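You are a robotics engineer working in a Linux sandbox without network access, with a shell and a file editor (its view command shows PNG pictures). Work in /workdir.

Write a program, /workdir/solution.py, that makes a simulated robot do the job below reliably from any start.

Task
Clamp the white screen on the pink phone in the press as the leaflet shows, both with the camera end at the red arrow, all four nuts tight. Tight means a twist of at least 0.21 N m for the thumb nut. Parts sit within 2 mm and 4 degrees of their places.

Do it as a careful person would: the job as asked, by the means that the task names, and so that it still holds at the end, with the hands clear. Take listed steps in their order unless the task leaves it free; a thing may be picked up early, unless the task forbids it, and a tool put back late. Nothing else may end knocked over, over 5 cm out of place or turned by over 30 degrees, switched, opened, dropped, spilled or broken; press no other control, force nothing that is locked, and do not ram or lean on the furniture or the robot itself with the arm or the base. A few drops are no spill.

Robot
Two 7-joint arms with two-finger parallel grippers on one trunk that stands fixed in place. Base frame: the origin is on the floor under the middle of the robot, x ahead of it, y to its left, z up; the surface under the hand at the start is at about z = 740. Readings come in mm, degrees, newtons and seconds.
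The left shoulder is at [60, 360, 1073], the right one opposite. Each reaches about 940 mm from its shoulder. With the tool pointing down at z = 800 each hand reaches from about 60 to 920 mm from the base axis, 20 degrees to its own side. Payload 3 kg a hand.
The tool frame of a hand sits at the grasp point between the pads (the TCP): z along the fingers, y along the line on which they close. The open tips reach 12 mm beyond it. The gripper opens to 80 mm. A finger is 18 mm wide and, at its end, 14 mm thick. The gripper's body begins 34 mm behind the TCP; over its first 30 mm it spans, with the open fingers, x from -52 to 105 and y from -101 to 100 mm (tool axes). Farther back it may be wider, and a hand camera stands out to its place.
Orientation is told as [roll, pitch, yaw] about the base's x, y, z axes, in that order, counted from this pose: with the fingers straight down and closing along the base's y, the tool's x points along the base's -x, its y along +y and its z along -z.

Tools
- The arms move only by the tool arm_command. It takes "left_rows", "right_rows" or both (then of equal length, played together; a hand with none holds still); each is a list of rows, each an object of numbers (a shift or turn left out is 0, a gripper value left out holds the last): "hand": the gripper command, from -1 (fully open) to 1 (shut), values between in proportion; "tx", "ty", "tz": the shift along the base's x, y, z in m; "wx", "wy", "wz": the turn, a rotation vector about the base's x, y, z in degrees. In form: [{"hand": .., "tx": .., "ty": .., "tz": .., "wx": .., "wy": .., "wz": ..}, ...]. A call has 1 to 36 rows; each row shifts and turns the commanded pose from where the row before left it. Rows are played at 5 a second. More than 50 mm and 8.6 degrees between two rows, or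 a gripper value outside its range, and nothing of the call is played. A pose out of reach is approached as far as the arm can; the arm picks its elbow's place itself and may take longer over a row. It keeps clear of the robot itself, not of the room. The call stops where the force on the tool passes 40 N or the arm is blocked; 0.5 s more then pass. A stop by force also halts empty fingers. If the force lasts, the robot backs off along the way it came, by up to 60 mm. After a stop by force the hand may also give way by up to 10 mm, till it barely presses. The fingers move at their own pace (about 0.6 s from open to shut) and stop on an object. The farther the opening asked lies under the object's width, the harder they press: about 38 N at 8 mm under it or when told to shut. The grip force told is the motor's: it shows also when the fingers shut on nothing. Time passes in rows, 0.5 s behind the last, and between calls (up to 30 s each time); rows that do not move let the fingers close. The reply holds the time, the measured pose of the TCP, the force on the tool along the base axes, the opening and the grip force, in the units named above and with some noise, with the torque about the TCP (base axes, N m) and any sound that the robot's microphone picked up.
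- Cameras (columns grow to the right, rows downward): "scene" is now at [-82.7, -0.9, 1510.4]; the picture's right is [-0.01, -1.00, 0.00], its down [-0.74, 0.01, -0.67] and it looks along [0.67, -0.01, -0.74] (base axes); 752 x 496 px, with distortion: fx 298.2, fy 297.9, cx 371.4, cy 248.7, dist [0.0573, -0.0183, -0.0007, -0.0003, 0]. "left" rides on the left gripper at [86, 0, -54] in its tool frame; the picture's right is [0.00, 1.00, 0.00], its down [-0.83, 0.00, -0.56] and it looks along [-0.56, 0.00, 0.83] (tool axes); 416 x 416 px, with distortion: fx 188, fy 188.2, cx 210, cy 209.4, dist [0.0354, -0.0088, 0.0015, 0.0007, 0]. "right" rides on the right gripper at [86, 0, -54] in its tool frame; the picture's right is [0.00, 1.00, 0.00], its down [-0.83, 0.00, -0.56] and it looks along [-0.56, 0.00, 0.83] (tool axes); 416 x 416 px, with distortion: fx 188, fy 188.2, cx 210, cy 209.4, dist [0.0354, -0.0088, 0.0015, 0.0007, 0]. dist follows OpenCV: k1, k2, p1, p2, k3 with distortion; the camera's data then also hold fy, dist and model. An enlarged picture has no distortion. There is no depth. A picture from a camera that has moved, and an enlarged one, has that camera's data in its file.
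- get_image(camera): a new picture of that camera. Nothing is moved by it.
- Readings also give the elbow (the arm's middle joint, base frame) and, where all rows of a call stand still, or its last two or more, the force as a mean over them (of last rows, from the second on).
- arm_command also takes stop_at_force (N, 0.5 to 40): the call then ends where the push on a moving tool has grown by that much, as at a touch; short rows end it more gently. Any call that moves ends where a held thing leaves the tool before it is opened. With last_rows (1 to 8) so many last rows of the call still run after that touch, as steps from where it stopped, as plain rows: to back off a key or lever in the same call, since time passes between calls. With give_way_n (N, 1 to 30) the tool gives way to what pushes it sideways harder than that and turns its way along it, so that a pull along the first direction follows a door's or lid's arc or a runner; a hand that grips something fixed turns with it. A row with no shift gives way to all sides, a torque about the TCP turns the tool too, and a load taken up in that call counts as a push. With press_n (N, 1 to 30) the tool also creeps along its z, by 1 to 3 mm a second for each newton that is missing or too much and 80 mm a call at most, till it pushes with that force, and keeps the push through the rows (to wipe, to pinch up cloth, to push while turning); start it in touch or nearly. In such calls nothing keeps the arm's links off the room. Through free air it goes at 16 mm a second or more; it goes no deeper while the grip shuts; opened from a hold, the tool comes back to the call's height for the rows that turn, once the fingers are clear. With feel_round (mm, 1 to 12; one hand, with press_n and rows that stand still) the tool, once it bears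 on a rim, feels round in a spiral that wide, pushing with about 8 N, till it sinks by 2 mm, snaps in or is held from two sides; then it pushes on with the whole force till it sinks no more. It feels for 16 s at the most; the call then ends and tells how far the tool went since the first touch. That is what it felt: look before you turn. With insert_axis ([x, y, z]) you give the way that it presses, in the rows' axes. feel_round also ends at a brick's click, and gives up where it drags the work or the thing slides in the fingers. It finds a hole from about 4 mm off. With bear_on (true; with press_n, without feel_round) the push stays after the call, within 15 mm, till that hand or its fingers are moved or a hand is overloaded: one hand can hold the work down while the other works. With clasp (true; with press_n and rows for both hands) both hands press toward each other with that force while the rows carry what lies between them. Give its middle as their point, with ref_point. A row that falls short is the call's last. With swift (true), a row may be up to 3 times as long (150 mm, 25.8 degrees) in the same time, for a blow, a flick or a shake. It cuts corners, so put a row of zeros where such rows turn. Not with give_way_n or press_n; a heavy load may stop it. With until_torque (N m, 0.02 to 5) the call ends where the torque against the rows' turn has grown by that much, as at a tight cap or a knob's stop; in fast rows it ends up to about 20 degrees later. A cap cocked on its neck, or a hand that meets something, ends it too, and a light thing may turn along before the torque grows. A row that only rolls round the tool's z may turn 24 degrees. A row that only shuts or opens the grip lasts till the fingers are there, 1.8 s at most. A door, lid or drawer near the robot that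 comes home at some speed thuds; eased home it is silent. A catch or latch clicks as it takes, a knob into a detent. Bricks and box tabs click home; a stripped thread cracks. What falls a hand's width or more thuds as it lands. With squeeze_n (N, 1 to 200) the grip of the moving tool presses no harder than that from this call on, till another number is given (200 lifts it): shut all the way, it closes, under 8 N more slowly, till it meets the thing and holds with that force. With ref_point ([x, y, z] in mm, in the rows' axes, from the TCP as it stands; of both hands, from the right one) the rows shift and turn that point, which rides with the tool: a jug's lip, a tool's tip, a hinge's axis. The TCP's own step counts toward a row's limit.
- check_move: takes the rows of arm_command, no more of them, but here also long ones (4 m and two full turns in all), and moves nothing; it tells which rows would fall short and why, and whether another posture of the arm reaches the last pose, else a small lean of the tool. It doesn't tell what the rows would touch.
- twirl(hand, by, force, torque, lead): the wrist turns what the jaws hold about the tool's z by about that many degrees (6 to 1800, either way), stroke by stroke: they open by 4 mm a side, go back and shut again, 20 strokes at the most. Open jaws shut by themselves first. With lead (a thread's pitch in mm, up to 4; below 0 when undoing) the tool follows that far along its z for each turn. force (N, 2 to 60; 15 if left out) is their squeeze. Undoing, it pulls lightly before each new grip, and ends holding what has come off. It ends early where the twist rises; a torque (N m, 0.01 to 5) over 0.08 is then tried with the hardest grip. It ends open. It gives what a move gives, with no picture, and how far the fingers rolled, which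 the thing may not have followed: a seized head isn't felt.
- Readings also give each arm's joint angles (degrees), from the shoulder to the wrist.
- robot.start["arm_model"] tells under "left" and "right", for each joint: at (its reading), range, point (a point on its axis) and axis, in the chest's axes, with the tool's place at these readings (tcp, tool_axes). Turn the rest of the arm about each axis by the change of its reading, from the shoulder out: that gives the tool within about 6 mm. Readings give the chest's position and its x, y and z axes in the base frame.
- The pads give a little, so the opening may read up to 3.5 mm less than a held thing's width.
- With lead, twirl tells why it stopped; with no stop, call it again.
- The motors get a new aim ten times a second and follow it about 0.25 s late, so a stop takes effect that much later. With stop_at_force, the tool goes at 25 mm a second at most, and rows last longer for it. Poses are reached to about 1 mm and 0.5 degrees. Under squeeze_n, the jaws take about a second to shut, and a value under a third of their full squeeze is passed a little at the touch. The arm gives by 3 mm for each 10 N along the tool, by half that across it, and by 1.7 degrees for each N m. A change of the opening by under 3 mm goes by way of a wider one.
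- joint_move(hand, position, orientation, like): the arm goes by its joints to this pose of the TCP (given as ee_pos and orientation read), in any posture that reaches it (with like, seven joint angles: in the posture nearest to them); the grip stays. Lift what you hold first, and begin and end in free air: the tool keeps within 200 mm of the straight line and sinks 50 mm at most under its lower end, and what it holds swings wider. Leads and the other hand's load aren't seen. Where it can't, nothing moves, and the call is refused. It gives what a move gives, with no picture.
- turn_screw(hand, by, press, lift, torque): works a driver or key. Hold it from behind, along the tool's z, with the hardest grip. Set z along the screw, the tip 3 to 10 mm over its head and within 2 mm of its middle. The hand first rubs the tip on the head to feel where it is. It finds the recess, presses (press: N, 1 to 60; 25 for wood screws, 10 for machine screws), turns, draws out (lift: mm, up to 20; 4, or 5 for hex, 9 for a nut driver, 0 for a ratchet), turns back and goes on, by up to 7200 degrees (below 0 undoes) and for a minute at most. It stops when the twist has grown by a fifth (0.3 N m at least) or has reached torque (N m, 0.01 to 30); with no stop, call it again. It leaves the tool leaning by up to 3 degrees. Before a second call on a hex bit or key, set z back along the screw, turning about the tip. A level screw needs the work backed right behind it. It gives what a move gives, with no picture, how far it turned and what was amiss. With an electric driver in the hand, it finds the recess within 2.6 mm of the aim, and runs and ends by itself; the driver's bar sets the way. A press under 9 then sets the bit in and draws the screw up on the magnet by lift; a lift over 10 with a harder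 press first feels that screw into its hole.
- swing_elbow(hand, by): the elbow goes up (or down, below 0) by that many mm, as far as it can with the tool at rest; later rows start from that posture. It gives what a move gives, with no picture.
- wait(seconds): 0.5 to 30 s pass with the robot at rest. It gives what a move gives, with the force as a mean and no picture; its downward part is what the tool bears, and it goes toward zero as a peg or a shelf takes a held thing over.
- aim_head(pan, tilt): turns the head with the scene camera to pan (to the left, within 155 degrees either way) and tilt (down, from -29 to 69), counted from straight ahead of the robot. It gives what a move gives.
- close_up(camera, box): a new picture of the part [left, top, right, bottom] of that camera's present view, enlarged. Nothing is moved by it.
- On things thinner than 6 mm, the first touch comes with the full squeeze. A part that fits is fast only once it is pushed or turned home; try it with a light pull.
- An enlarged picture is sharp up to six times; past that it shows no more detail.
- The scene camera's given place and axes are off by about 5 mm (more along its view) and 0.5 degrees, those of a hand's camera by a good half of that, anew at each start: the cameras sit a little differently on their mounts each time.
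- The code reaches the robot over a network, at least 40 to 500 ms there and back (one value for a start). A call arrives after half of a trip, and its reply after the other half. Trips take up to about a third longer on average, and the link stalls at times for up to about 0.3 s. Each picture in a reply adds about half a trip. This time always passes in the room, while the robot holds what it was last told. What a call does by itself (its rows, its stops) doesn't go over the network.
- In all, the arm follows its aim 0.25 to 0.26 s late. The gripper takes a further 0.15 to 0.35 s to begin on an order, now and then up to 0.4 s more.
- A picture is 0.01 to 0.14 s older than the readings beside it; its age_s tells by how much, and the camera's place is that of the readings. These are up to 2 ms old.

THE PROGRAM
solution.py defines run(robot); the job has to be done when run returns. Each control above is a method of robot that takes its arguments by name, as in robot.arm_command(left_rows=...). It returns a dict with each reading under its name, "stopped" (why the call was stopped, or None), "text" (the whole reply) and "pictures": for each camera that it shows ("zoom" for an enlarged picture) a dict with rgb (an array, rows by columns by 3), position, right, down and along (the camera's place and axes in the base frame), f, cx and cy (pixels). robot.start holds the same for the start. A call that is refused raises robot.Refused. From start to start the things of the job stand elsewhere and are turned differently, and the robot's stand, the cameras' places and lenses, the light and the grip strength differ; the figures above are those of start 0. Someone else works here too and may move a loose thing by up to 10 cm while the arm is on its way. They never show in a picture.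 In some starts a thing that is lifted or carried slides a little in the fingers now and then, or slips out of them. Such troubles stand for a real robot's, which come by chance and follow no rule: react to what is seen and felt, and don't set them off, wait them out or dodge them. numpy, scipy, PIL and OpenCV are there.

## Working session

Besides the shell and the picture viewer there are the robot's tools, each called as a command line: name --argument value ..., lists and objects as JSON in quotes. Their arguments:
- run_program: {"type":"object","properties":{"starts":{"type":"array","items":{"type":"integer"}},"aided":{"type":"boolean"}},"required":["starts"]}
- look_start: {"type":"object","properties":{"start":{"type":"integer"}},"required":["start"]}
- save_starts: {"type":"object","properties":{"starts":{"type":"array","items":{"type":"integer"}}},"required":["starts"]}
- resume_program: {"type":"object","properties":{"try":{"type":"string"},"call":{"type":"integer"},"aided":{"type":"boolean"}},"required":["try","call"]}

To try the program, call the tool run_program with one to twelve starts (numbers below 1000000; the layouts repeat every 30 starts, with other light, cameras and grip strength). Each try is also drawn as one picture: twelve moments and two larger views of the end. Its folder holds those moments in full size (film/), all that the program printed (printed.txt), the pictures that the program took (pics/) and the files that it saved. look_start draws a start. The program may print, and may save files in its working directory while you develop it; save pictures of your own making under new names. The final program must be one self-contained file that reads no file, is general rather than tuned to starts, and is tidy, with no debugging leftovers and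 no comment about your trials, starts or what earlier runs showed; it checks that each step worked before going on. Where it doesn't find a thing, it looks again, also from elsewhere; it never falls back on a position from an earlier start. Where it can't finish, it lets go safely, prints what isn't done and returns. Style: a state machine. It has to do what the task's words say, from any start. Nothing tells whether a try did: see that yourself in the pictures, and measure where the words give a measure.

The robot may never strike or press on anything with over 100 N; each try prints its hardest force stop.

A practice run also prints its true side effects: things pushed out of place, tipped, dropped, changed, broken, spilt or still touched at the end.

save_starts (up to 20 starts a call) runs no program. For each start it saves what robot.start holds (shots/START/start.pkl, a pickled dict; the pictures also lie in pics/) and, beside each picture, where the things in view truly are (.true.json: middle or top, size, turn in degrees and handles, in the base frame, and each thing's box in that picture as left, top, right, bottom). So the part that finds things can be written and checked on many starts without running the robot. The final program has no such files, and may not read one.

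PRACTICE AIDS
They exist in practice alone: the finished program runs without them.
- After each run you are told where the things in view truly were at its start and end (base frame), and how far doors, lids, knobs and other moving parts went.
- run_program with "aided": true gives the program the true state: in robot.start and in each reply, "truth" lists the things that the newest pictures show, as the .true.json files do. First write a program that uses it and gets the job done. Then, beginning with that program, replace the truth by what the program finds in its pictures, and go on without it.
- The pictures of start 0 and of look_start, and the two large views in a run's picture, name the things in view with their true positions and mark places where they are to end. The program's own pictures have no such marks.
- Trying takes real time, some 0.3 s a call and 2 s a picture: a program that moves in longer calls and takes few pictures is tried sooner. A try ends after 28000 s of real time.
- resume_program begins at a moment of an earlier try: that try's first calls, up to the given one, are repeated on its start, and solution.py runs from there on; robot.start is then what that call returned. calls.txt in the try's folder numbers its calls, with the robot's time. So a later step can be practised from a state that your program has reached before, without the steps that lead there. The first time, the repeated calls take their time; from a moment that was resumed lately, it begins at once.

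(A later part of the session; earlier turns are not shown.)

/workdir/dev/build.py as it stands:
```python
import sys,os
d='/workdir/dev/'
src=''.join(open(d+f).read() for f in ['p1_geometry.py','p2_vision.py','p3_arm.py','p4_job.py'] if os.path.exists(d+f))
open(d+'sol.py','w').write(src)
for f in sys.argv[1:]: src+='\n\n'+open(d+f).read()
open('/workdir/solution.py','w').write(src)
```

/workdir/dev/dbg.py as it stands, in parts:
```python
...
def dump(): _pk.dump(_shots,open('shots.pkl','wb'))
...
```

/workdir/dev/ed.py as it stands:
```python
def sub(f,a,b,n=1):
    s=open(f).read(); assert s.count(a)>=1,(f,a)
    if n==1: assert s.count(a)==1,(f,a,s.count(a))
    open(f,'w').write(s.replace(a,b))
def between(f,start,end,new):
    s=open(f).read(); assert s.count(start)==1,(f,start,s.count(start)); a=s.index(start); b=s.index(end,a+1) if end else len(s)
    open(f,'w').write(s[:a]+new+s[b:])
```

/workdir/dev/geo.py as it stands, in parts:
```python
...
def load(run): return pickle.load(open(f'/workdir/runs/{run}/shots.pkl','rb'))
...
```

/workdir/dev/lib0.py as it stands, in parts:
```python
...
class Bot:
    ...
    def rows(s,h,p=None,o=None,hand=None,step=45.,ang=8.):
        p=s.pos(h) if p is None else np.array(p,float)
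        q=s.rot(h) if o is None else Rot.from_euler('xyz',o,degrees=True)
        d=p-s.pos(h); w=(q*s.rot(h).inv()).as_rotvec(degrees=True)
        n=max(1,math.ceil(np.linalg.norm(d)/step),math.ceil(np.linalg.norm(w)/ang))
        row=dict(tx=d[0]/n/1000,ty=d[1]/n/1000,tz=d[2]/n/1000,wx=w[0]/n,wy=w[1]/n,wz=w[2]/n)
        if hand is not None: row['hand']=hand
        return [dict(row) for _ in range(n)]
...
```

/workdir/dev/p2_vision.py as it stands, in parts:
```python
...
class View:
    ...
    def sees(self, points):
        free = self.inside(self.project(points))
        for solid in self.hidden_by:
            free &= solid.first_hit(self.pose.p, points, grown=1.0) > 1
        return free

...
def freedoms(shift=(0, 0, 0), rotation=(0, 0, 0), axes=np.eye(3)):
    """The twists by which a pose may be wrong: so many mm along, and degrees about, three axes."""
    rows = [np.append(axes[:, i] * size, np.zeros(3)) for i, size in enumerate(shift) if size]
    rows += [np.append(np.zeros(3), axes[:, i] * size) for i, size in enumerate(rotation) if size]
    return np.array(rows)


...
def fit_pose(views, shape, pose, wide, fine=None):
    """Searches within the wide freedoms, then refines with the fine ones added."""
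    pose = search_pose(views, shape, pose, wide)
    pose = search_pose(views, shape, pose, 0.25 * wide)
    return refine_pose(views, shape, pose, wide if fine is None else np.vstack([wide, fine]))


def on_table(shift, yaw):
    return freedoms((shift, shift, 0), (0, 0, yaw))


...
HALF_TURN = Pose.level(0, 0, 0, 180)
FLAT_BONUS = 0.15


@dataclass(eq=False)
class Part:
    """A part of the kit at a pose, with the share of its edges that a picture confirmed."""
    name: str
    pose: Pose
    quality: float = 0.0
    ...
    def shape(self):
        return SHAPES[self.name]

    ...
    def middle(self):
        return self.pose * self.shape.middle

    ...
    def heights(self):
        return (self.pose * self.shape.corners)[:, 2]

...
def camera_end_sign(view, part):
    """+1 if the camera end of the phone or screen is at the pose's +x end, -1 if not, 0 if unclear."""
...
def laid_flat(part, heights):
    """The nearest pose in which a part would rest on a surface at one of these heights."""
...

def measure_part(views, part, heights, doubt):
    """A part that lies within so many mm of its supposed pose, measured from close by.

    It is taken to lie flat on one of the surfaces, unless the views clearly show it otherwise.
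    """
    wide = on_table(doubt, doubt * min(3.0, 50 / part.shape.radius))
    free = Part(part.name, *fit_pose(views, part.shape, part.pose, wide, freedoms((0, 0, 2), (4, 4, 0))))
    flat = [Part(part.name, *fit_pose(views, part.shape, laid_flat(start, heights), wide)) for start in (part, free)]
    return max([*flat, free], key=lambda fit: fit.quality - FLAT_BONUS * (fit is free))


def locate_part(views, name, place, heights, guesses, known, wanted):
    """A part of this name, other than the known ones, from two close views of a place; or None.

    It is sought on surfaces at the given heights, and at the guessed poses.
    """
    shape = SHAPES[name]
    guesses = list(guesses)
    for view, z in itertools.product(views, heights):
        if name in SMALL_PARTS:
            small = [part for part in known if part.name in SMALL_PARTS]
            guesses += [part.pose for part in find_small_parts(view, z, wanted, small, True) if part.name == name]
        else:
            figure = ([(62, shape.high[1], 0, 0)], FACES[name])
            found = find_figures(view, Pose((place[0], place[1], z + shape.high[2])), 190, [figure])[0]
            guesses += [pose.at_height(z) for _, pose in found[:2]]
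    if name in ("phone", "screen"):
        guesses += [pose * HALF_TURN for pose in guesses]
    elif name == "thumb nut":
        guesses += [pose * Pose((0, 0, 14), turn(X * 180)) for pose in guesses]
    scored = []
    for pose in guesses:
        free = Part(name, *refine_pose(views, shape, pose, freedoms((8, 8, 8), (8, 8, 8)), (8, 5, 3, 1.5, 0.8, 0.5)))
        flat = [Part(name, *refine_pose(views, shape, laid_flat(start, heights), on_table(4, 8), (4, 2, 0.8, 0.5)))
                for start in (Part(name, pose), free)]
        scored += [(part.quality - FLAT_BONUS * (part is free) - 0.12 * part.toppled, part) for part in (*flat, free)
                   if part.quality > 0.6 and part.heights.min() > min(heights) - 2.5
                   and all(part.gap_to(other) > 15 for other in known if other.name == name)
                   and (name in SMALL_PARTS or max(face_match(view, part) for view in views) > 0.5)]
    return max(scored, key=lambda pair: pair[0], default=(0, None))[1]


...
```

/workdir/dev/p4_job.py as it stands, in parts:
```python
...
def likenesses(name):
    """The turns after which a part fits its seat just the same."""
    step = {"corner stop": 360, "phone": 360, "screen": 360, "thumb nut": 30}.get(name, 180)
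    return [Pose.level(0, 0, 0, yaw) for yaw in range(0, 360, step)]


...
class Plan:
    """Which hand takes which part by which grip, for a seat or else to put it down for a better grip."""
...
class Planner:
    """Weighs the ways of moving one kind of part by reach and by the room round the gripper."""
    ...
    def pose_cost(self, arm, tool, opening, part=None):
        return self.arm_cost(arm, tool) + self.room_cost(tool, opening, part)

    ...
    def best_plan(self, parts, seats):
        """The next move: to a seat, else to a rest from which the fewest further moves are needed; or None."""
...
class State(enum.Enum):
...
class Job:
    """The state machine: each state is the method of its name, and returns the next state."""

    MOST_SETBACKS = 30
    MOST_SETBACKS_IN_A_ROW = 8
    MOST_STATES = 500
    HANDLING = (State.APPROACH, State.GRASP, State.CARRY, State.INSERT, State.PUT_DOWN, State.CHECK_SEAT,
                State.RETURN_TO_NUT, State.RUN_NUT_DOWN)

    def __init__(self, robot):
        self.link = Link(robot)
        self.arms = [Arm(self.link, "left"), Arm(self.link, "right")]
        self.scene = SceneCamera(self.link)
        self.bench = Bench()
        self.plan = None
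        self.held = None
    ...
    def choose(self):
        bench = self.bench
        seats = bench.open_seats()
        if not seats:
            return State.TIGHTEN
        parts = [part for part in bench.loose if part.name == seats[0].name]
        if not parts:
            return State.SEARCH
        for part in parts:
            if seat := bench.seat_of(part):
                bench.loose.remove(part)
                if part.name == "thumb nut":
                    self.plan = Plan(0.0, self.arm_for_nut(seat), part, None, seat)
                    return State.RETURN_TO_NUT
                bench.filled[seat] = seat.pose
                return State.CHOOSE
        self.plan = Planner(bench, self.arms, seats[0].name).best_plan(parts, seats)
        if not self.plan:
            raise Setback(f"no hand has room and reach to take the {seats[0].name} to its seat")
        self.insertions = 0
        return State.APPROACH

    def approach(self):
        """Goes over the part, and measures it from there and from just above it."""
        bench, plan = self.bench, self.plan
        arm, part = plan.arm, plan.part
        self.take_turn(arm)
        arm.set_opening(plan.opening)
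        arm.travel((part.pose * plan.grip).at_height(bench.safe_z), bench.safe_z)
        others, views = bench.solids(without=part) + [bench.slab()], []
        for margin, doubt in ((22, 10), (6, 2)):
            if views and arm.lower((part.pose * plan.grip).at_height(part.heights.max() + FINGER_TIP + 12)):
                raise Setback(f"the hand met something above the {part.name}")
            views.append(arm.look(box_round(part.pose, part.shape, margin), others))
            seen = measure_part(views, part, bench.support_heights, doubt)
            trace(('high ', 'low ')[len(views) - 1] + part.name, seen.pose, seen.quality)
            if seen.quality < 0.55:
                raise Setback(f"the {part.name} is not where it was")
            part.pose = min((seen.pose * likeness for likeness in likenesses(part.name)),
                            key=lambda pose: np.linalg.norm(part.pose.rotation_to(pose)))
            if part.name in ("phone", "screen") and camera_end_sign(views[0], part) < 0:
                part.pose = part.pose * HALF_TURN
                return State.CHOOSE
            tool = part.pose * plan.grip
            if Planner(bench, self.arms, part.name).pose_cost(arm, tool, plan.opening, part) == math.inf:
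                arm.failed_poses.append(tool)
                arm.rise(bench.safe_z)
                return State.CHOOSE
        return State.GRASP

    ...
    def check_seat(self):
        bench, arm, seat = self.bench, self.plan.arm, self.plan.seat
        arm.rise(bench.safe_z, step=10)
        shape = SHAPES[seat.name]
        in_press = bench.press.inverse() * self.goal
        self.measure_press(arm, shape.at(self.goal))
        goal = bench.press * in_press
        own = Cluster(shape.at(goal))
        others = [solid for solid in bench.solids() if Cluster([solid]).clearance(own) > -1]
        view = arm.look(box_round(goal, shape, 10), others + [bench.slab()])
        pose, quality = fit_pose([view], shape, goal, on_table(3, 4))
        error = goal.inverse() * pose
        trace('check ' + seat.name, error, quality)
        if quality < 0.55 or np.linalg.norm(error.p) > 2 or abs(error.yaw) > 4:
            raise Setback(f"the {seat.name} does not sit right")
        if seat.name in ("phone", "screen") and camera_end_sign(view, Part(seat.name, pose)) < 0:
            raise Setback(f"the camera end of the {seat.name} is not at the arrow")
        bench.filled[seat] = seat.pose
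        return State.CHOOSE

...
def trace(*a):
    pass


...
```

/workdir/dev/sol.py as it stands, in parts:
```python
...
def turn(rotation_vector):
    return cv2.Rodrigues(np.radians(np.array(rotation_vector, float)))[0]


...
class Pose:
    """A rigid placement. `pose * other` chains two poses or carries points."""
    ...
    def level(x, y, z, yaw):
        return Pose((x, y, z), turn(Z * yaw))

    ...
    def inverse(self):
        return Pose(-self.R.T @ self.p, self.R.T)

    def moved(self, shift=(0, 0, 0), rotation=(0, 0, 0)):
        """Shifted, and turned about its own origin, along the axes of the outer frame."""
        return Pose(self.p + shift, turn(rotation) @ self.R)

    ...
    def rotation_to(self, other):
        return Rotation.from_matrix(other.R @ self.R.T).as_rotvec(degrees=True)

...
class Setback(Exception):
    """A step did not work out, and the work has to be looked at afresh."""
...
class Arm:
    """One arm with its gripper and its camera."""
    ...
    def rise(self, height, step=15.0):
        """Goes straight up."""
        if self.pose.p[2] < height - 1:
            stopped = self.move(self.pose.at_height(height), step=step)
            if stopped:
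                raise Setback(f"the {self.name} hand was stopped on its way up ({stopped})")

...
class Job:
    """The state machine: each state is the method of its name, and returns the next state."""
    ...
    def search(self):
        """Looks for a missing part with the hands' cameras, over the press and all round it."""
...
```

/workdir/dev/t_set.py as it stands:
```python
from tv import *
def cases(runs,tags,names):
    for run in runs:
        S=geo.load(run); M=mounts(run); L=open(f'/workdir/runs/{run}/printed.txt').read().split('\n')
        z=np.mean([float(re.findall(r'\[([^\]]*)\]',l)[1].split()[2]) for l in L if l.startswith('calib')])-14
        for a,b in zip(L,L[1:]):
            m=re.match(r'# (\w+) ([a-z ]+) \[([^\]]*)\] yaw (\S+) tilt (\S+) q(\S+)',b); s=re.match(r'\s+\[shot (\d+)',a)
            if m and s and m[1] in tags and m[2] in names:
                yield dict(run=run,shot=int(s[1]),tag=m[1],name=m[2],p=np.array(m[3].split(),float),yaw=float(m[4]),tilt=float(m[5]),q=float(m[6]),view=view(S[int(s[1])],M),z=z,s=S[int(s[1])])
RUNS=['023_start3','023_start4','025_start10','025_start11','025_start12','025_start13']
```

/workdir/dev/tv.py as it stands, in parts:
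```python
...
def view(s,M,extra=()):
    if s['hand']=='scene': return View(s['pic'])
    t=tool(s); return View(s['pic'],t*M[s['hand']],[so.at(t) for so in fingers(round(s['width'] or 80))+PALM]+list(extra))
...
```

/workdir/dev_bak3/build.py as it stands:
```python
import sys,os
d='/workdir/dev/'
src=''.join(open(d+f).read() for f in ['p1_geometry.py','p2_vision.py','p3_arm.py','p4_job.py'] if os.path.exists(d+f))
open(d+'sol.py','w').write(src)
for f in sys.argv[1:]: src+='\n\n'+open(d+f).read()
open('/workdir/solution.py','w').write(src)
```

run_program --starts '[11,12]' --aided true

```text
start 11: the program ran to its end; ended at 1671 s after 806 calls; force stops 0; side effects: none; picture: runs/028_start11/film.png
truly, at the start (base frame, mm): corner stop middle [395.0, -55.0, 755.0], turned -93.0 degrees; corner stop middle [411.0, -133.0, 755.0], turned 95.0 degrees; corner stop middle [481.0, -21.0, 755.0], turned 171.0 degrees; corner stop middle [434.0, -188.0, 755.0], turned 107.0 degrees; black rubber pad middle [420.0, 86.0, 757.0], turned -91.0 degrees; pink phone body middle [520.0, 85.0, 759.0], turned -91.0 degrees; white phone screen middle [620.0, 84.0, 756.0], turned -91.0 degrees; red rubber pad middle [474.0, -331.0, 757.0], turned -88.0 degrees; pressure plate middle [569.0, -328.0, 760.0], turned -88.0 degrees; clamp bar middle [644.0, -325.0, 760.0], turned -88.0 degrees; clamp bar middle [699.0, -324.0, 760.0], turned -88.0 degrees; thumb nut middle [442.0, -63.0, 747.0], turned -1.0 degrees; thumb nut middle [496.0, -72.0, 747.0], turned -134.0 degrees; thumb nut middle [386.0, -221.0, 747.0], turned 95.0 degrees; thumb nut middle [506.0, -210.0, 747.0], turned 149.0 degrees; phone parts board middle [520.0, 85.0, 747.0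], turned -91.0 degrees
truly, at the end (base frame, mm): corner stop middle [646.0, -184.0, 764.0], turned 180.0 degrees; corner stop middle [646.0, -56.0, 764.0], turned 0.0 degrees; corner stop middle [584.0, -56.0, 764.0], turned 90.0 degrees; corner stop middle [584.0, -184.0, 764.0], turned 180.0 degrees; black rubber pad middle [614.0, -126.0, 771.0], turned -91.0 degrees; pink phone body middle [542.0, 84.0, 759.0], turned -90.0 degrees; white phone screen middle [643.0, 84.0, 756.0], turned -90.0 degrees; red rubber pad middle [474.0, -331.0, 757.0], turned -88.0 degrees; pressure plate middle [569.0, -328.0, 760.0], turned -88.0 degrees; clamp bar middle [644.0, -325.0, 760.0], turned -88.0 degrees; clamp bar middle [699.0, -324.0, 760.0], turned -88.0 degrees; thumb nut middle [442.0, -63.0, 747.0], turned -1.0 degrees; thumb nut middle [496.0, -72.0, 747.0], turned -134.0 degrees; thumb nut middle [386.0, -221.0, 747.0], turned 95.0 degrees; thumb nut middle [506.0, -210.0, 747.0], turned 149.0 degrees; press parts board middle [574.0, -327.0, 747.0], turned -88.0 degrees

start 12: the program ran to its end; ended at 543 s after 244 calls; force stops 0; side effects: none; picture: runs/028_start12/film.png
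truly, at the start (base frame, mm): corner stop middle [588.0, 52.0, 755.0], turned 84.0 degrees; corner stop middle [483.0, -113.0, 755.0], turned 71.0 degrees; corner stop middle [541.0, 20.0, 755.0], turned 140.0 degrees; corner stop middle [456.0, -27.0, 755.0], turned 120.0 degrees; black rubber pad middle [562.0, 191.0, 757.0], turned -93.0 degrees; pink phone body middle [662.0, 186.0, 759.0], turned -93.0 degrees; white phone screen middle [762.0, 180.0, 756.0], turned -93.0 degrees; red rubber pad middle [525.0, -225.0, 757.0], turned -95.0 degrees; pressure plate middle [620.0, -233.0, 760.0], turned -95.0 degrees; clamp bar middle [695.0, -240.0, 760.0], turned -95.0 degrees; clamp bar middle [749.0, -245.0, 760.0], turned -95.0 degrees; thumb nut middle [517.0, -50.0, 747.0], turned 92.0 degrees; thumb nut middle [613.0, -3.0, 747.0], turned -4.0 degrees; thumb nut middle [617.0, -55.0, 747.0], turned 162.0 degrees; thumb nut middle [566.0, -72.0, 747.0], turned -99.0 degrees; phone parts board middle [662.0, 186.0, 747.0], turned -93.0 degrees
truly, at the end (base frame, mm): corner stop middle [746.0, 44.0, 764.0], turned 0.0 degrees; corner stop middle [684.0, 44.0, 764.0], turned 90.0 degrees; corner stop middle [746.0, -84.0, 764.0], turned -90.0 degrees; corner stop middle [684.0, -84.0, 765.0], turned 180.0 degrees; black rubber pad middle [715.0, -20.0, 756.0], turned -90.0 degrees; pink phone body middle [715.0, -20.0, 763.0], turned -90.0 degrees; white phone screen middle [715.0, -20.0, 768.0], turned -90.0 degrees; red rubber pad middle [716.0, -19.0, 772.0], turned -90.0 degrees; pressure plate middle [710.0, -20.0, 782.0], turned -85.0 degrees; clamp bar middle [695.0, -240.0, 760.0], turned -95.0 degrees; clamp bar middle [749.0, -245.0, 760.0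], turned -95.0 degrees; thumb nut middle [517.0, -50.0, 747.0], turned 92.0 degrees; thumb nut middle [613.0, -3.0, 747.0], turned -4.0 degrees; thumb nut middle [617.0, -55.0, 747.0], turned 162.0 degrees; thumb nut middle [566.0, -72.0, 747.0], turned -99.0 degrees; orange staff t-shirt middle [737.0, -487.0, 765.0]
```

```bash
cd /workdir/runs; grep -E '^(Setback|Not|The|setb|Trace|  File|[A-Za-z]*Error|# (plan|high|low|held|check|found|seated))' 028_start11/printed.txt | cut -c1-170 | head -60
```

```text
# plan right corner stop [ 433. -189.  740.] cost 0.73 wrist 9 lean [ 0. -0.  0.] seat [ 64. -31.  -5.] rest None
# high corner stop [ 434.7 -188.   739.8] yaw 107.0 tilt 0.0 q0.99
# low corner stop [ 434.6 -188.   739.8] yaw 106.8 tilt 0.0 q0.97
# held corner stop [0.2 0.8 0.7] yaw -0.5 tilt 0.7 q1.00
# seated [0.2 0.4 0.9] yaw -0.6 tilt 0.9 
# check corner stop [ 0.7 -0.2  0. ] yaw -0.4 tilt 0.0 q1.00
# plan right corner stop [394. -55. 740.] cost 0.22 wrist -134 lean [ 0. -0.  0.] seat [64. 31. -5.] rest None
# high corner stop [393.9 -55.1 739.8] yaw -2.6 tilt 0.0 q0.67
# low corner stop [394.8 -55.2 739.8] yaw -2.9 tilt 0.0 q0.70
# held corner stop [ 0.8 -0.4 -0. ] yaw -0.3 tilt 3.6 q0.74
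# seated [ 0.6 -0.8  0.9] yaw -0.4 tilt 0.9 
# check corner stop [-0.8 -0.2  0. ] yaw -0.7 tilt 0.0 q0.69
# plan left corner stop [480. -20. 740.] cost 0.85 wrist 35 lean [ 0. -0.  0.] seat [-64. -31.  -5.] rest None
# high corner stop [480.8 -20.7 739.8] yaw 171.4 tilt 0.0 q1.00
# low corner stop [480.7 -20.6 739.8] yaw 171.4 tilt 0.0 q1.00
# held corner stop [ 0.8 -0.2  0.7] yaw 0.8 tilt 0.4 q1.00
# seated [0.5 0.3 0.6] yaw 1.3 tilt 1.0 
# check corner stop [-0.6  0.1  0. ] yaw 0.4 tilt 0.0 q1.00
# plan left corner stop [ 410. -134.  740.] cost 0.68 wrist 59 lean [ 0. -0.  0.] seat [-64.  31.  -5.] rest None
# high corner stop [ 411.2 -133.4  739.8] yaw 94.9 tilt 0.0 q1.00
# low corner stop [ 411.1 -133.5  739.8] yaw 94.8 tilt 0.0 q1.00
# held corner stop [-0.4  0.8 -0.9] yaw -1.0 tilt 0.6 q0.94
# seated [-0.5  0.4  0.7] yaw -0.1 tilt 0.7 
# check corner stop [ 0.1 -0.3  0. ] yaw 0.4 tilt 0.0 q1.00
# plan left black pad [419.  87. 755.] cost 3.41 wrist -53 lean [ 0. -0.  0.] seat [0. 0. 0.] rest None
# high black pad [420.4  86.7 754.8] yaw -90.6 tilt 0.0 q0.78
# low black pad [420.4  85.9 754.8] yaw -90.6 tilt 0.0 q0.92
# held black pad [ 0.1 -0.1 -0.1] yaw 0.1 tilt 0.4 q0.85
# seated [-0.2 -0.  12.7] yaw -0.2 tilt 7.7 
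The black pad did not go in; it is lifted and measured again.
# held black pad [0.2 0.  0.6] yaw -0.1 tilt 4.7 q0.90
# held black pad [-0. -0.  0.] yaw -0.0 tilt 0.1 q0.86
# plan left black pad [419.  87. 755.] cost 4.11 wrist -53 lean [ 0. -0.  0.] seat [0. 0. 0.] rest None
# high black pad [423.   86.5 754.8] yaw -90.6 tilt 0.0 q0.92
# low black pad [423.   86.6 754.8] yaw -90.6 tilt 0.0 q0.86
# held black pad [ 0.2 -0.2 -0.1] yaw 0.2 tilt 1.0 q0.91
# seated [ 0.1 -0.4 12.7] yaw -0.2 tilt 7.9 
The black pad did not go in; it is lifted and measured again.
# held black pad [ 0.1 -0.   0.5] yaw -0.0 tilt 4.5 q0.93
# seated [ 0.7 -0.3 13.2] yaw -0.6 tilt 9.0 
The black pad did not go in; it is lifted and measured again.
# held black pad [0.1 0.1 0.3] yaw 0.1 tilt 3.2 q0.87
# held black pad [-0. -0. -0.] yaw -0.0 tilt 0.0 q0.85
# plan left black pad [419.  87. 755.] cost 4.11 wrist -53 lean [ 0. -0.  0.] seat [0. 0. 0.] rest None
# high black pad [418.   88.2 754.8] yaw -90.8 tilt 0.0 q0.77
# low black pad [417.9  87.9 754.8] yaw -90.8 tilt 0.0 q0.84
# held black pad [-0.4 -0.   0.1] yaw 0.0 tilt 0.8 q0.91
# seated [ 0.5  0.3 13.1] yaw -0.2 tilt 8.4 
The black pad did not go in; it is lifted and measured again.
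# held black pad [ 0.2 -0.   0.3] yaw -0.1 tilt 4.0 q0.94
# held black pad [-0. -0.  0.] yaw 0.0 tilt 0.2 q0.90
# plan left black pad [419.  87. 755.] cost 4.11 wrist -53 lean [ 0. -0.  0.] seat [0. 0. 0.] rest None
# high black pad [420.8  85.9 754.8] yaw -91.0 tilt 0.0 q0.80
# low black pad [420.5  85.9 754.8] yaw -91.0 tilt 0.0 q0.81
# held black pad [ 0.9 -0.1 -0.1] yaw -0.0 tilt 0.3 q0.82
# seated [ 0.2 -0.2 13.1] yaw -0.9 tilt 9.1 
The black pad did not go in; it is lifted and measured again.
# held black pad [ 0.1 -0.1  0.1] yaw -0.1 tilt 3.1 q0.91
# seated [ 2.   0.5 14.4] yaw -0.3 tilt 9.2 
The black pad did not go in; it is lifted and measured again.
```

```bash
cd /workdir/runs; n=$(grep -n '# plan.*pressure' 028_start12/printed.txt | head -1| cut -d: -f1); sed -n "$n,\$p" 028_start12/printed.txt | grep -v '^ *$' | cut -c1-190 | head -90
```

```text
# plan right pressure plate [ 619. -236.  755.] cost 5.2 wrist -72 lean [-10.   1.   0.] seat [ 0.  0. 21.] rest None
== approach [474s real, 73 cpu]
   arm_c l  438.7 [450.8, 459.5, 1019.8] [-0.3, 0.2, -0.2] F [-0.1, 0.5, 0.2] Tz -0.01 w 67.9 0.0 j7 -7.5  
   joint l  439.8 [449.7, 460.0, 1020.5] [0.1, 0.1, -0.1] F [-0.2, 0.2, 0.0] Tz -0.02 w 67.9 0.1 j7 -9.2  
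   arm_c r  441.4 [449.6, -459.7, 1020.0] [0.1, 0.0, 0.1] F [-0.1, -0.5, 0.5] Tz -0.02 w 67.9 0.0 j7 -10.0  
   arm_c r  445.1 [619.0, -235.7, 863.4] [0.1, 10.0, 84.7] F [0.3, 0.4, -0.6] Tz 0.01 w 67.9 0.1 j7 -59.2  
  [shot 59]
# high pressure plate [ 619.9 -233.   754.8] yaw 85.0 tilt 0.0 q0.78
   arm_c r  448.0 [619.0, -230.9, 807.9] [0.2, 10.0, 85.2] F [-0.3, -0.1, 0.1] Tz -0.01 w 67.9 0.0 j7 -57.3  
   arm_c r {'stop_at_force': 7} 450.1 [619.6, -232.9, 789.2] [-0.3, 9.9, 85.1] F [-0.4, 0.1, -0.5] Tz 0.01 w 67.9 0.1 j7 -56.6  
  [shot 60]
# low pressure plate [ 619.6 -233.3  754.8] yaw 84.9 tilt 0.0 q0.74
== grasp [487s real, 75 cpu]
   arm_c r {'stop_at_force': 7} 453.1 [621.4, -233.0, 770.8] [0.2, 10.0, 84.7] F [0.3, 0.2, -0.2] Tz 0.0 w 67.9 0.1 j7 -56.0  
   arm_c r {'stop_at_force': 7} 454.2 [619.6, -231.7, 770.7] [-0.3, 9.9, 85.1] F [-0.2, 0.6, 0.3] Tz -0.01 w 67.9 0.0 j7 -55.8  
   arm_c r {'squeeze_n': 200} 455.8 [619.8, -231.7, 770.8] [-0.2, 9.9, 85.1] F [0.3, -0.3, -0.8] Tz -0.01 w 57.9 21.0 j7 -55.9  
   arm_c r  459.1 [619.6, -231.8, 862.6] [-0.3, 9.9, 85.1] F [-0.6, -1.1, -2.0] Tz -0.02 w 57.9 21.0 j7 -58.7  
== carry [494s real, 75 cpu]
   arm_c r  462.4 [713.9, -17.7, 861.9] [-0.1, 10.1, 89.5] F [0.0, -0.4, -1.8] Tz 0.01 w 57.9 20.8 j7 -52.9  
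  [shot 61]
# held pressure plate [0.2 0.4 0.1] yaw 0.0 tilt 0.4 q0.96
  [shot 62]
# press [-0.2  0.3  0. ] yaw 0.3 tilt 0.0 q0.93
== insert [502s real, 76 cpu]
   arm_c r  465.1 [714.7, -18.1, 829.2] [0.0, 10.1, 90.0] F [-0.3, 0.3, -0.1] Tz 0.0 w 9.9 0.0 j7 -52.9 row 5 (right hand): the held thing left the tool 
# above [ 0.2  0.7 38.5] yaw -0.1 tilt 0.2 
   arm_c r  466.6 [714.6, -18.7, 829.1] [0.0, 10.1, 90.0] F [0.1, 0.8, 0.2] Tz -0.01 w 0.0 16.8 j7 -52.9  
Setback in INSERT: the pressure plate is not in the fingers
== recover [506s real, 76 cpu]
   arm_c r  468.2 [714.6, -18.7, 829.1] [0.0, 10.1, 90.0] F [0.1, -0.6, 0.1] Tz -0.01 w 9.9 0.2 j7 -52.9  
   arm_c r  470.3 [714.6, -18.9, 862.5] [0.0, 10.1, 90.0] F [-0.2, -0.1, -0.4] Tz -0.03 w 9.9 0.0 j7 -53.4  
== look_nearby [508s real, 76 cpu]
   arm_c r  472.5 [714.6, -18.9, 862.4] [0.0, 10.1, 90.0] F [-0.3, -0.3, -0.1] Tz -0.02 w 79.7 0.0 j7 -53.4  
   arm_c r  475.3 [714.1, -19.6, 904.7] [0.3, 0.1, 60.2] F [0.4, -0.7, -0.1] Tz 0.01 w 79.7 0.1 j7 -30.6  
  [shot 63]
   arm_c r  479.3 [714.1, -19.8, 905.4] [-0.4, 0.2, 149.7] F [-0.6, 0.3, -0.1] Tz 0.0 w 79.7 0.1 j7 -113.4  
  [shot 64]
# look_for pressure plate [714. -20. 818.]  
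# found pressure plate [710.3 -20.2 779.8] yaw -85.4 tilt 0.0 q0.74
   arm_c r  497.1 [713.7, -19.7, 904.9] [0.3, 0.0, 150.2] F [0.0, 0.7, 0.1] Tz 0.01 w 79.7 0.0 j7 -113.8  
  [shot 65]
   arm_c r  501.0 [713.7, -20.8, 905.2] [-0.1, -0.4, 60.0] F [-0.6, -0.1, -0.6] Tz -0.01 w 79.7 0.0 j7 -30.0  
  [shot 66]
# look_for pressure plate [714. -20. 818.]  
# found2 pressure plate [710.1 -19.8 777.5] yaw -84.9 tilt 2.7 q0.92
== choose [559s real, 103 cpu]
# plan right pressure plate [710. -20. 777.] cost 2.08 wrist -68 lean [0. 0. 0.] seat [ 0.  0. 21.] rest None
== approach [559s real, 103 cpu]
   arm_c r  514.0 [713.8, -20.9, 905.3] [-0.1, -0.4, 60.0] F [-0.1, 0.0, -0.1] Tz 0.01 w 67.8 0.1 j7 -30.0  
   arm_c r  516.3 [710.4, -18.9, 861.5] [-0.2, 0.3, 94.9] F [-0.5, -0.9, 0.6] Tz 0.04 w 67.8 0.1 j7 -61.3  
  [shot 67]
# high pressure plate [705.5 -18.5 754.8] yaw -84.6 tilt 0.0 q1.00
   arm_c r  518.0 [710.5, -18.8, 862.8] [-0.2, 0.3, 94.9] F [1.1, -0.5, 0.0] Tz 0.0 w 67.8 0.0 j7 -61.3  
== choose [570s real, 104 cpu]
Setback in CHOOSE: no hand has room and reach to take the pressure plate to its seat
== recover [570s real, 104 cpu]
== survey [570s real, 104 cpu]
   arm_c r  522.1 [449.8, -461.5, 1018.6] [0.4, -0.2, 0.3] F [-0.5, 1.0, -0.1] Tz 0.0 w 67.8 0.1 j7 -11.9  
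   joint r  523.1 [450.4, -459.3, 1020.1] [-0.2, -0.2, -0.2] F [-0.3, 0.5, 0.5] Tz -0.01 w 67.8 0.2 j7 -9.3  
# loose [('clamp ', [749.0, -248.0, 755.0], 85, 0, np.float32(0.97)), ('clamp ', [694.0, -243.0, 755.0], 85, 0, np.float32(0.93)), ('thumb ', [565.0, -73.0, 740.0], 1, 0, 0.9), ('thumb ', [6
== choose [585s real, 115 cpu]
Setback in CHOOSE: no hand has room and reach to take the pressure plate to its seat
== recover [585s real, 115 cpu]
== survey [585s real, 115 cpu]
# loose [('clamp ', [749.0, -248.0, 755.0], 85, 0, np.float32(0.97)), ('clamp ', [694.0, -243.0, 755.0], 85, 0, np.float32(0.93)), ('thumb ', [565.0, -73.0, 740.0], 1, 0, 0.9), ('thumb ', [6
== choose [593s real, 116 cpu]
Setback in CHOOSE: no hand has room and reach to take the pressure plate to its seat
== recover [593s real, 116 cpu]
== survey [593s real, 116 cpu]
# loose [('clamp ', [749.0, -248.0, 755.0], 85, 0, np.float32(0.97)), ('clamp ', [694.0, -243.0, 755.0], 85, 0, np.float32(0.93)), ('thumb ', [565.0, -73.0, 740.0], 1, 0, 0.9), ('thumb ', [6
== choose [597s real, 118 cpu]
Setback in CHOOSE: no hand has room and reach to take the pressure plate to its seat
== recover [597s real, 118 cpu]
== survey [597s real, 118 cpu]
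# loose [('clamp ', [749.0, -248.0, 755.0], 85, 0, np.float32(0.97)), ('clamp ', [694.0, -243.0, 755.0], 85, 0, np.float32(0.93)), ('thumb ', [565.0, -73.0, 740.0], 1, 0, 0.9), ('thumb ', [6
== choose [601s real, 120 cpu]
Setback in CHOOSE: no hand has room and reach to take the pressure plate to its seat
== recover [601s real, 120 cpu]
== survey [601s real, 120 cpu]
# loose [('clamp ', [749.0, -248.0, 755.0], 85, 0, np.float32(0.97)), ('clamp ', [694.0, -243.0, 755.0], 85, 0, np.float32(0.93)), ('thumb ', [565.0, -73.0, 740.0], 1, 0, 0.9), ('thumb ', [6
== choose [605s real, 121 cpu]
Setback in CHOOSE: no hand has room and reach to take the pressure plate to its seat
== recover [605s real, 121 cpu]
== survey [605s real, 121 cpu]
# loose [('clamp ', [749.0, -248.0, 755.0], 85, 0, np.float32(0.97)), ('clamp ', [694.0, -243.0, 755.0], 85, 0, np.float32(0.93)), ('thumb ', [565.0, -73.0, 740.0], 1, 0, 0.9), ('thumb ', [6
== choose [609s real, 123 cpu]
Setback in CHOOSE: no hand has room and reach to take the pressure plate to its seat
== recover [609s real, 123 cpu]
== survey [609s real, 123 cpu]
# loose [('clamp ', [749.0, -248.0, 755.0], 85, 0, np.float32(0.97)), ('clamp ', [694.0, -243.0, 755.0], 85, 0, np.float32(0.93)), ('thumb ', [565.0, -73.0, 740.0], 1, 0, 0.9), ('thumb ', [6
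```

```bash
cd /workdir/runs; python3 - <<'EOF'
import glob,re
for f in sorted(glob.glob('0*/printed.txt')):
    if int(f[:3])<15 or f[:3] in('024','026'): continue
    st=None; name=None; tg=None; n=0; ev=[]; zg=None
    for l in open(f):
        if l.startswith('== '): st=l.split()[1]
        m=re.match(r'# plan \w+ ([a-z ]+) \[',l)
        if m: name=m[1]
        m=re.search(r"(\d+\.\d) \[([^\]]*)\] \[",l)
        if m and 'squeeze_n\': 200' in l and st=='grasp': tg=float(m[1]); n+=1; pg=eval(m[2])
        if 'left the tool' in l and m and tg: ev.append(f"{name}/{st} dt={float(m[1])-tg:.1f} d={[round(a-b) for a,b in zip(eval(m[2]),pg)]}")
        m=re.match(r'# held ([a-z ]+) \[([^\]]*)\] yaw \S+ tilt (\S+)',l)
        if m and (abs(float(m[2].split()[2]))>2.5 or float(m[3])>6): ev.append(f'slid {m[1]} z{m[2].split()[2]} t{m[3]}')
    if n: print(f[:-12],n,ev[:8])
EOF
```

```text
023_start3 15 ['slid clamp bar z-2.8 t1.1']
023_start4 16 ['slid phone z-3.7 t0.2', 'thumb nut/grasp dt=2.3 d=[-1, 0, 63]', 'slid thumb nut z-1. t21.5']
025_start10 16 []
025_start11 16 ['red pad/grasp dt=2.6 d=[0, -1, 70]', 'slid clamp bar z0.6 t11.8']
025_start12 17 ['slid corner stop z1.1 t8.8', 'black pad/grasp dt=3.2 d=[1, 1, 93]', 'clamp bar/grasp dt=3.0 d=[-1, 0, 86]', 'slid thumb nut z-3.1 t0.7']
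025_start13 16 ['clamp bar/grasp dt=2.4 d=[0, 0, 52]']
028_start11 22 ['slid black pad z0.4 t7.9', 'slid black pad z0.2 t10.5', 'slid black pad z0.6 t6.6']
028_start12 9 ['pressure plate/insert dt=9.3 d=[95, 214, 58]']
```

```bash
cd /workdir/dev; cat > e8.py <<'EOF'
from ed import *
f='p2_vision.py'
sub(f,'''FLAT_BONUS = 0.15
''','''FLAT_BONUS = 0.15

# The turns after which a part looks much the same, though it would not fit its seat.
LOOKALIKES = {
    "corner stop": [Pose.level(0, 0, 0, yaw) for yaw in (90, 180, 270)],
    "thumb nut": [Pose((0, 0, 14), turn(X * 180))],
}
''')
between(f,'def measure_part(views','def locate_part','''def in_sight(views, part):
    """Whether enough of a part at this pose would show in one of the views to tell that it is there."""
    return max(view.sees(part.pose * part.shape.points).mean() for view in views) > 0.35


def told_from_lookalikes(views, part):
    """The part as it is, or turned the way that the views clearly show it."""
    others = [Part(part.name, *fit_pose(views, part.shape, part.pose * change, on_table(3, 6)))
              for change in LOOKALIKES.get(part.name, ())]
    return max([part, *others], key=lambda fit: fit.quality + 0.1 * (fit is part))


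def measure_part(views, part, heights, doubt):
    """A part that lies within so many mm of its supposed pose, measured from close by.

    If it is near one of the surfaces, it is taken to lie flat on it, unless the views clearly show otherwise.
    """
    wide = on_table(doubt, doubt * min(3.0, 50 / part.shape.radius))
    free = Part(part.name, *fit_pose(views, part.shape, part.pose, wide, freedoms((0, 0, 2), (4, 4, 0))))
    flat = [Part(part.name, *fit_pose(views, part.shape, pose, wide))
            for start in (part, free) for pose in [laid_flat(start, heights)]
            if np.linalg.norm(pose * part.shape.middle - start.middle) < 6]
    best = max([*flat, free], key=lambda fit: fit.quality * in_sight(views, fit) - FLAT_BONUS * (fit is free))
    return told_from_lookalikes(views, best)


''')
sub(f,'''    elif name == "thumb nut":
        guesses += [pose * Pose((0, 0, 14), turn(X * 180)) for pose in guesses]
''','''    elif name == "thumb nut":
        guesses += [pose * change for pose in guesses for change in LOOKALIKES[name]]
''')
sub(f,'''                   if part.quality > 0.6 and part.heights.min() > min(heights) - 2.5
''','''                   if part.quality > 0.6 and part.heights.min() > min(heights) - 2.5 and in_sight(views, part)
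''')
f='p4_job.py'
between(f,'''            part.pose = min((seen.pose * likeness''','''        return State.GRASP''','''            if part.name in ("phone", "screen") and camera_end_sign(views[0], seen) < 0:
                seen.pose = seen.pose * HALF_TURN
            surprise, part.pose = min(((np.linalg.norm(part.pose.rotation_to(seen.pose * likeness)), seen.pose * likeness)
                                       for likeness in likenesses(part.name)), key=lambda pair: pair[0])
            tool = part.pose * plan.grip
            if surprise > 30 or Planner(bench, self.arms, part.name).pose_cost(arm, tool, plan.opening, part) == math.inf:
                arm.failed_poses.append(tool)
                arm.rise(bench.safe_z)
                return State.CHOOSE
''')
between(f,'''        pose, quality = fit_pose([view], shape, goal, on_table(3, 4))''','''            raise Setback(f"the camera end''','''        seen = told_from_lookalikes([view], Part(seat.name, *fit_pose([view], shape, goal, on_table(3, 4))))
        error = goal.inverse() * seen.pose
        trace('check ' + seat.name, error, seen.quality)
        if seen.quality < 0.55 or np.linalg.norm(error.p) > 2 or abs(error.yaw) > 4:
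            raise Setback(f"the {seat.name} does not sit right")
        if seat.name in ("phone", "screen") and camera_end_sign(view, seen) < 0:
''')
sub(f,'''        self.plan = Planner(bench, self.arms, seats[0].name).best_plan(parts, seats)
        if not self.plan:
''','''        self.plan = Planner(bench, self.arms, seats[0].name).best_plan(parts, seats)
        if not self.plan:
            self.plan = Plan(math.inf, None, parts[0], None)
''')
sub(f,'''    HANDLING = (State.APPROACH, State.GRASP, State.CARRY, State.INSERT, State.PUT_DOWN, State.CHECK_SEAT,
                State.RETURN_TO_NUT, State.RUN_NUT_DOWN)''','''    HANDLING = (State.CHOOSE, State.APPROACH, State.GRASP, State.CARRY, State.INSERT, State.PUT_DOWN,
                State.CHECK_SEAT, State.RETURN_TO_NUT, State.RUN_NUT_DOWN)''')
EOF
python3 e8.py; python3 build.py dbg.py x11.py; cat > t_tw.py <<'EOF'
from t_set import *
import time
for c in cases(['028_start11','025_start11','025_start12','023_start4'],('high',),('corner stop','thumb nut')):
    if c['tilt']>1: continue
    p=Part(c['name'],Pose.level(*c['p'],c['yaw'])); t=time.time()
    z=c['p'][2]
    V=[c['view']]; q=[round(fit_pose(V,p.shape,p.pose*ch,on_table(3,6))[1],2) for ch in [Pose()]+LOOKALIKES[p.name]]
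    print(c['run'],c['shot'],c['name'],q,round(time.time()-t,1))
EOF
python3 t_tw.py
```

```text
028_start11 11 corner stop [0.94, 0.69, 0.59, 0.66] 0.5
028_start11 17 corner stop [0.67, 0.56, 0.65, 1.0] 0.4
028_start11 23 corner stop [1.0, 0.71, 0.51, 0.68] 0.4
028_start11 29 corner stop [1.0, 0.69, 0.61, 0.68] 0.6
025_start11 11 corner stop [0.97, 0.69, 0.61, 0.68] 0.6
025_start11 16 corner stop [0.67, 0.58, 0.65, 1.0] 0.6
025_start11 23 corner stop [1.0, 0.7, 0.55, 0.68] 0.5
025_start11 28 corner stop [1.0, 0.68, 0.63, 0.64] 0.5
025_start11 36 corner stop [0.67, 0.43, 0.38, 0.56] 0.4
025_start11 40 corner stop [0.9, 0.58, 0.53, 0.61] 0.4
025_start11 84 thumb nut [0.91, 0.48] 0.2
025_start11 88 thumb nut [0.86, 0.51] 0.2
025_start12 11 corner stop [1.0, 0.71, 0.64, 0.68] 0.5
025_start12 16 corner stop [1.0, 0.7, 0.58, 0.69] 0.5
025_start12 21 corner stop [0.98, 0.75, 0.64, 0.67] 0.5
025_start12 26 corner stop [1.0, 0.72, 0.5, 0.68] 0.4
025_start12 74 thumb nut [0.92, 0.27] 0.2
025_start12 80 thumb nut [0.89, 0.43] 0.2
025_start12 92 thumb nut [0.87, 0.51] 0.2
025_start12 93 thumb nut [0.87, 0.33] 0.3
023_start4 11 corner stop [1.0, 0.71, 0.54, 0.68] 0.4
023_start4 16 corner stop [1.0, 0.69, 0.6, 0.66] 0.4
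023_start4 21 corner stop [1.0, 0.69, 0.59, 0.71] 0.3
023_start4 26 corner stop [0.97, 0.73, 0.61, 0.88] 0.4
023_start4 66 thumb nut [0.91, 0.49] 0.2
023_start4 70 thumb nut [0.79, 0.32] 0.2
023_start4 75 thumb nut [0.83, 0.45] 0.2
023_start4 80 thumb nut [0.81, 0.48] 0.2
```

```bash
cd /workdir/dev; sed -i 's/fit.quality + 0.1 \* (fit is part)/fit.quality + 0.05 * (fit is part)/' p2_vision.py; cat > x12.py <<'EOF'
# forced drops at random moments of the carry; nuts are not run down
def _stress(job,rate):
    rng=np.random.default_rng(int(abs(job.link.robot.start['truth'][0]['centre'][0])*7+_SEED))
    st=dict(k=None,count={})
    grasp=Job.grasp
    def g(self):
        st['k']=None
        r=grasp(self)
        name=self.plan.part.name; key=(name,len(self.bench.filled))
        if r is State.CARRY and key not in st['count']:
            st['count'][key]=1
            if rng.random()<rate.get(name,rate['']): st['k']=int(rng.integers(0,18))
        return r
    Job.grasp=g
    play=Arm.play
    def p(self,rows,**o):
        if st['k'] is None or job.held is None or o: return play(self,rows,**o)
        if st['k']>=len(rows)-1:
            st['k']-=len(rows)-1; return play(self,rows,**o)
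        k=st['k']; st['k']=None
        tail=[dict(r) for r in (rows[k:k+3]+[self.STILL]*3)[:3]]
        tail[0]['hand']=1-(self.opening+7)/40
        play(self,rows[:k]+tail+[{'hand':1.0},self.STILL,self.STILL]); print('# FORCED DROP',job.plan.part.name,self.pose.p.round(),'press frame',(job.bench.press.inverse()*self.pose.p).round())
        return 'the held thing left the tool'
    Arm.play=p
    look=Job.look_for
    def l(self,name,place):
        r=look(self,name,place)
        key=name.split()[-1] if name!='phone' else 'body'
        print('# truth',[(t['centre'],t['yaw'],t.get('tilt')) for t in self.link.readings.get('truth',[]) if key in t['name'] and name.split()[0] in t['name'] and np.hypot(*(np.array(t['centre'][:2])-place[:2]))<130],'| middle',self.bench.loose[-1].middle.round(1) if r else None)
        return r
    Job.look_for=l
    def r(self):
        self.bench.filled[self.plan.seat]=self.plan.seat.pose.moved(Z*8); self.plan.arm.rise(self.bench.safe_z); return State.CHOOSE
    Job.run_nut_down=r
    Job.tighten=lambda self: State.FINISH
_SEED=0
def run(robot):
    job=Job(robot)
    if not any(abs(t['centre'][0]-588)<1 and abs(t['centre'][1]-52)<1 for t in robot.start['truth']):
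        _stress(job,{'':.8,'corner stop':.35,'thumb nut':.4})
    try: job.run()
    finally:
        dump(); print('setbacks',len(job.setbacks)); print('.'*10+'\n'+(' '*99+'\n')*25)
EOF
python3 build.py dbg.py x11.py x12.py; python3 -c "import sol"; python3 - <<'EOF'
import pickle,glob
f=sorted(glob.glob('/workdir/shots/*/start.pkl'))[0]; print(f,list(pickle.load(open(f,'rb')).keys())[:40])
EOF
```

```text
/workdir/shots/0/start.pkl ['stopped', 'text', 't', 'left_ee_pos', 'left_orientation', 'left_force', 'left_ft_torque', 'left_width', 'left_grasp_force', 'left_joint angles', 'left_elbow', 'right_ee_pos', 'right_orientation', 'right_force', 'right_ft_torque', 'right_width', 'right_grasp_force', 'right_joint angles', 'right_elbow', 'chest position', 'chest axes', 'head pan, tilt', 'pictures', 'arm_model']
```

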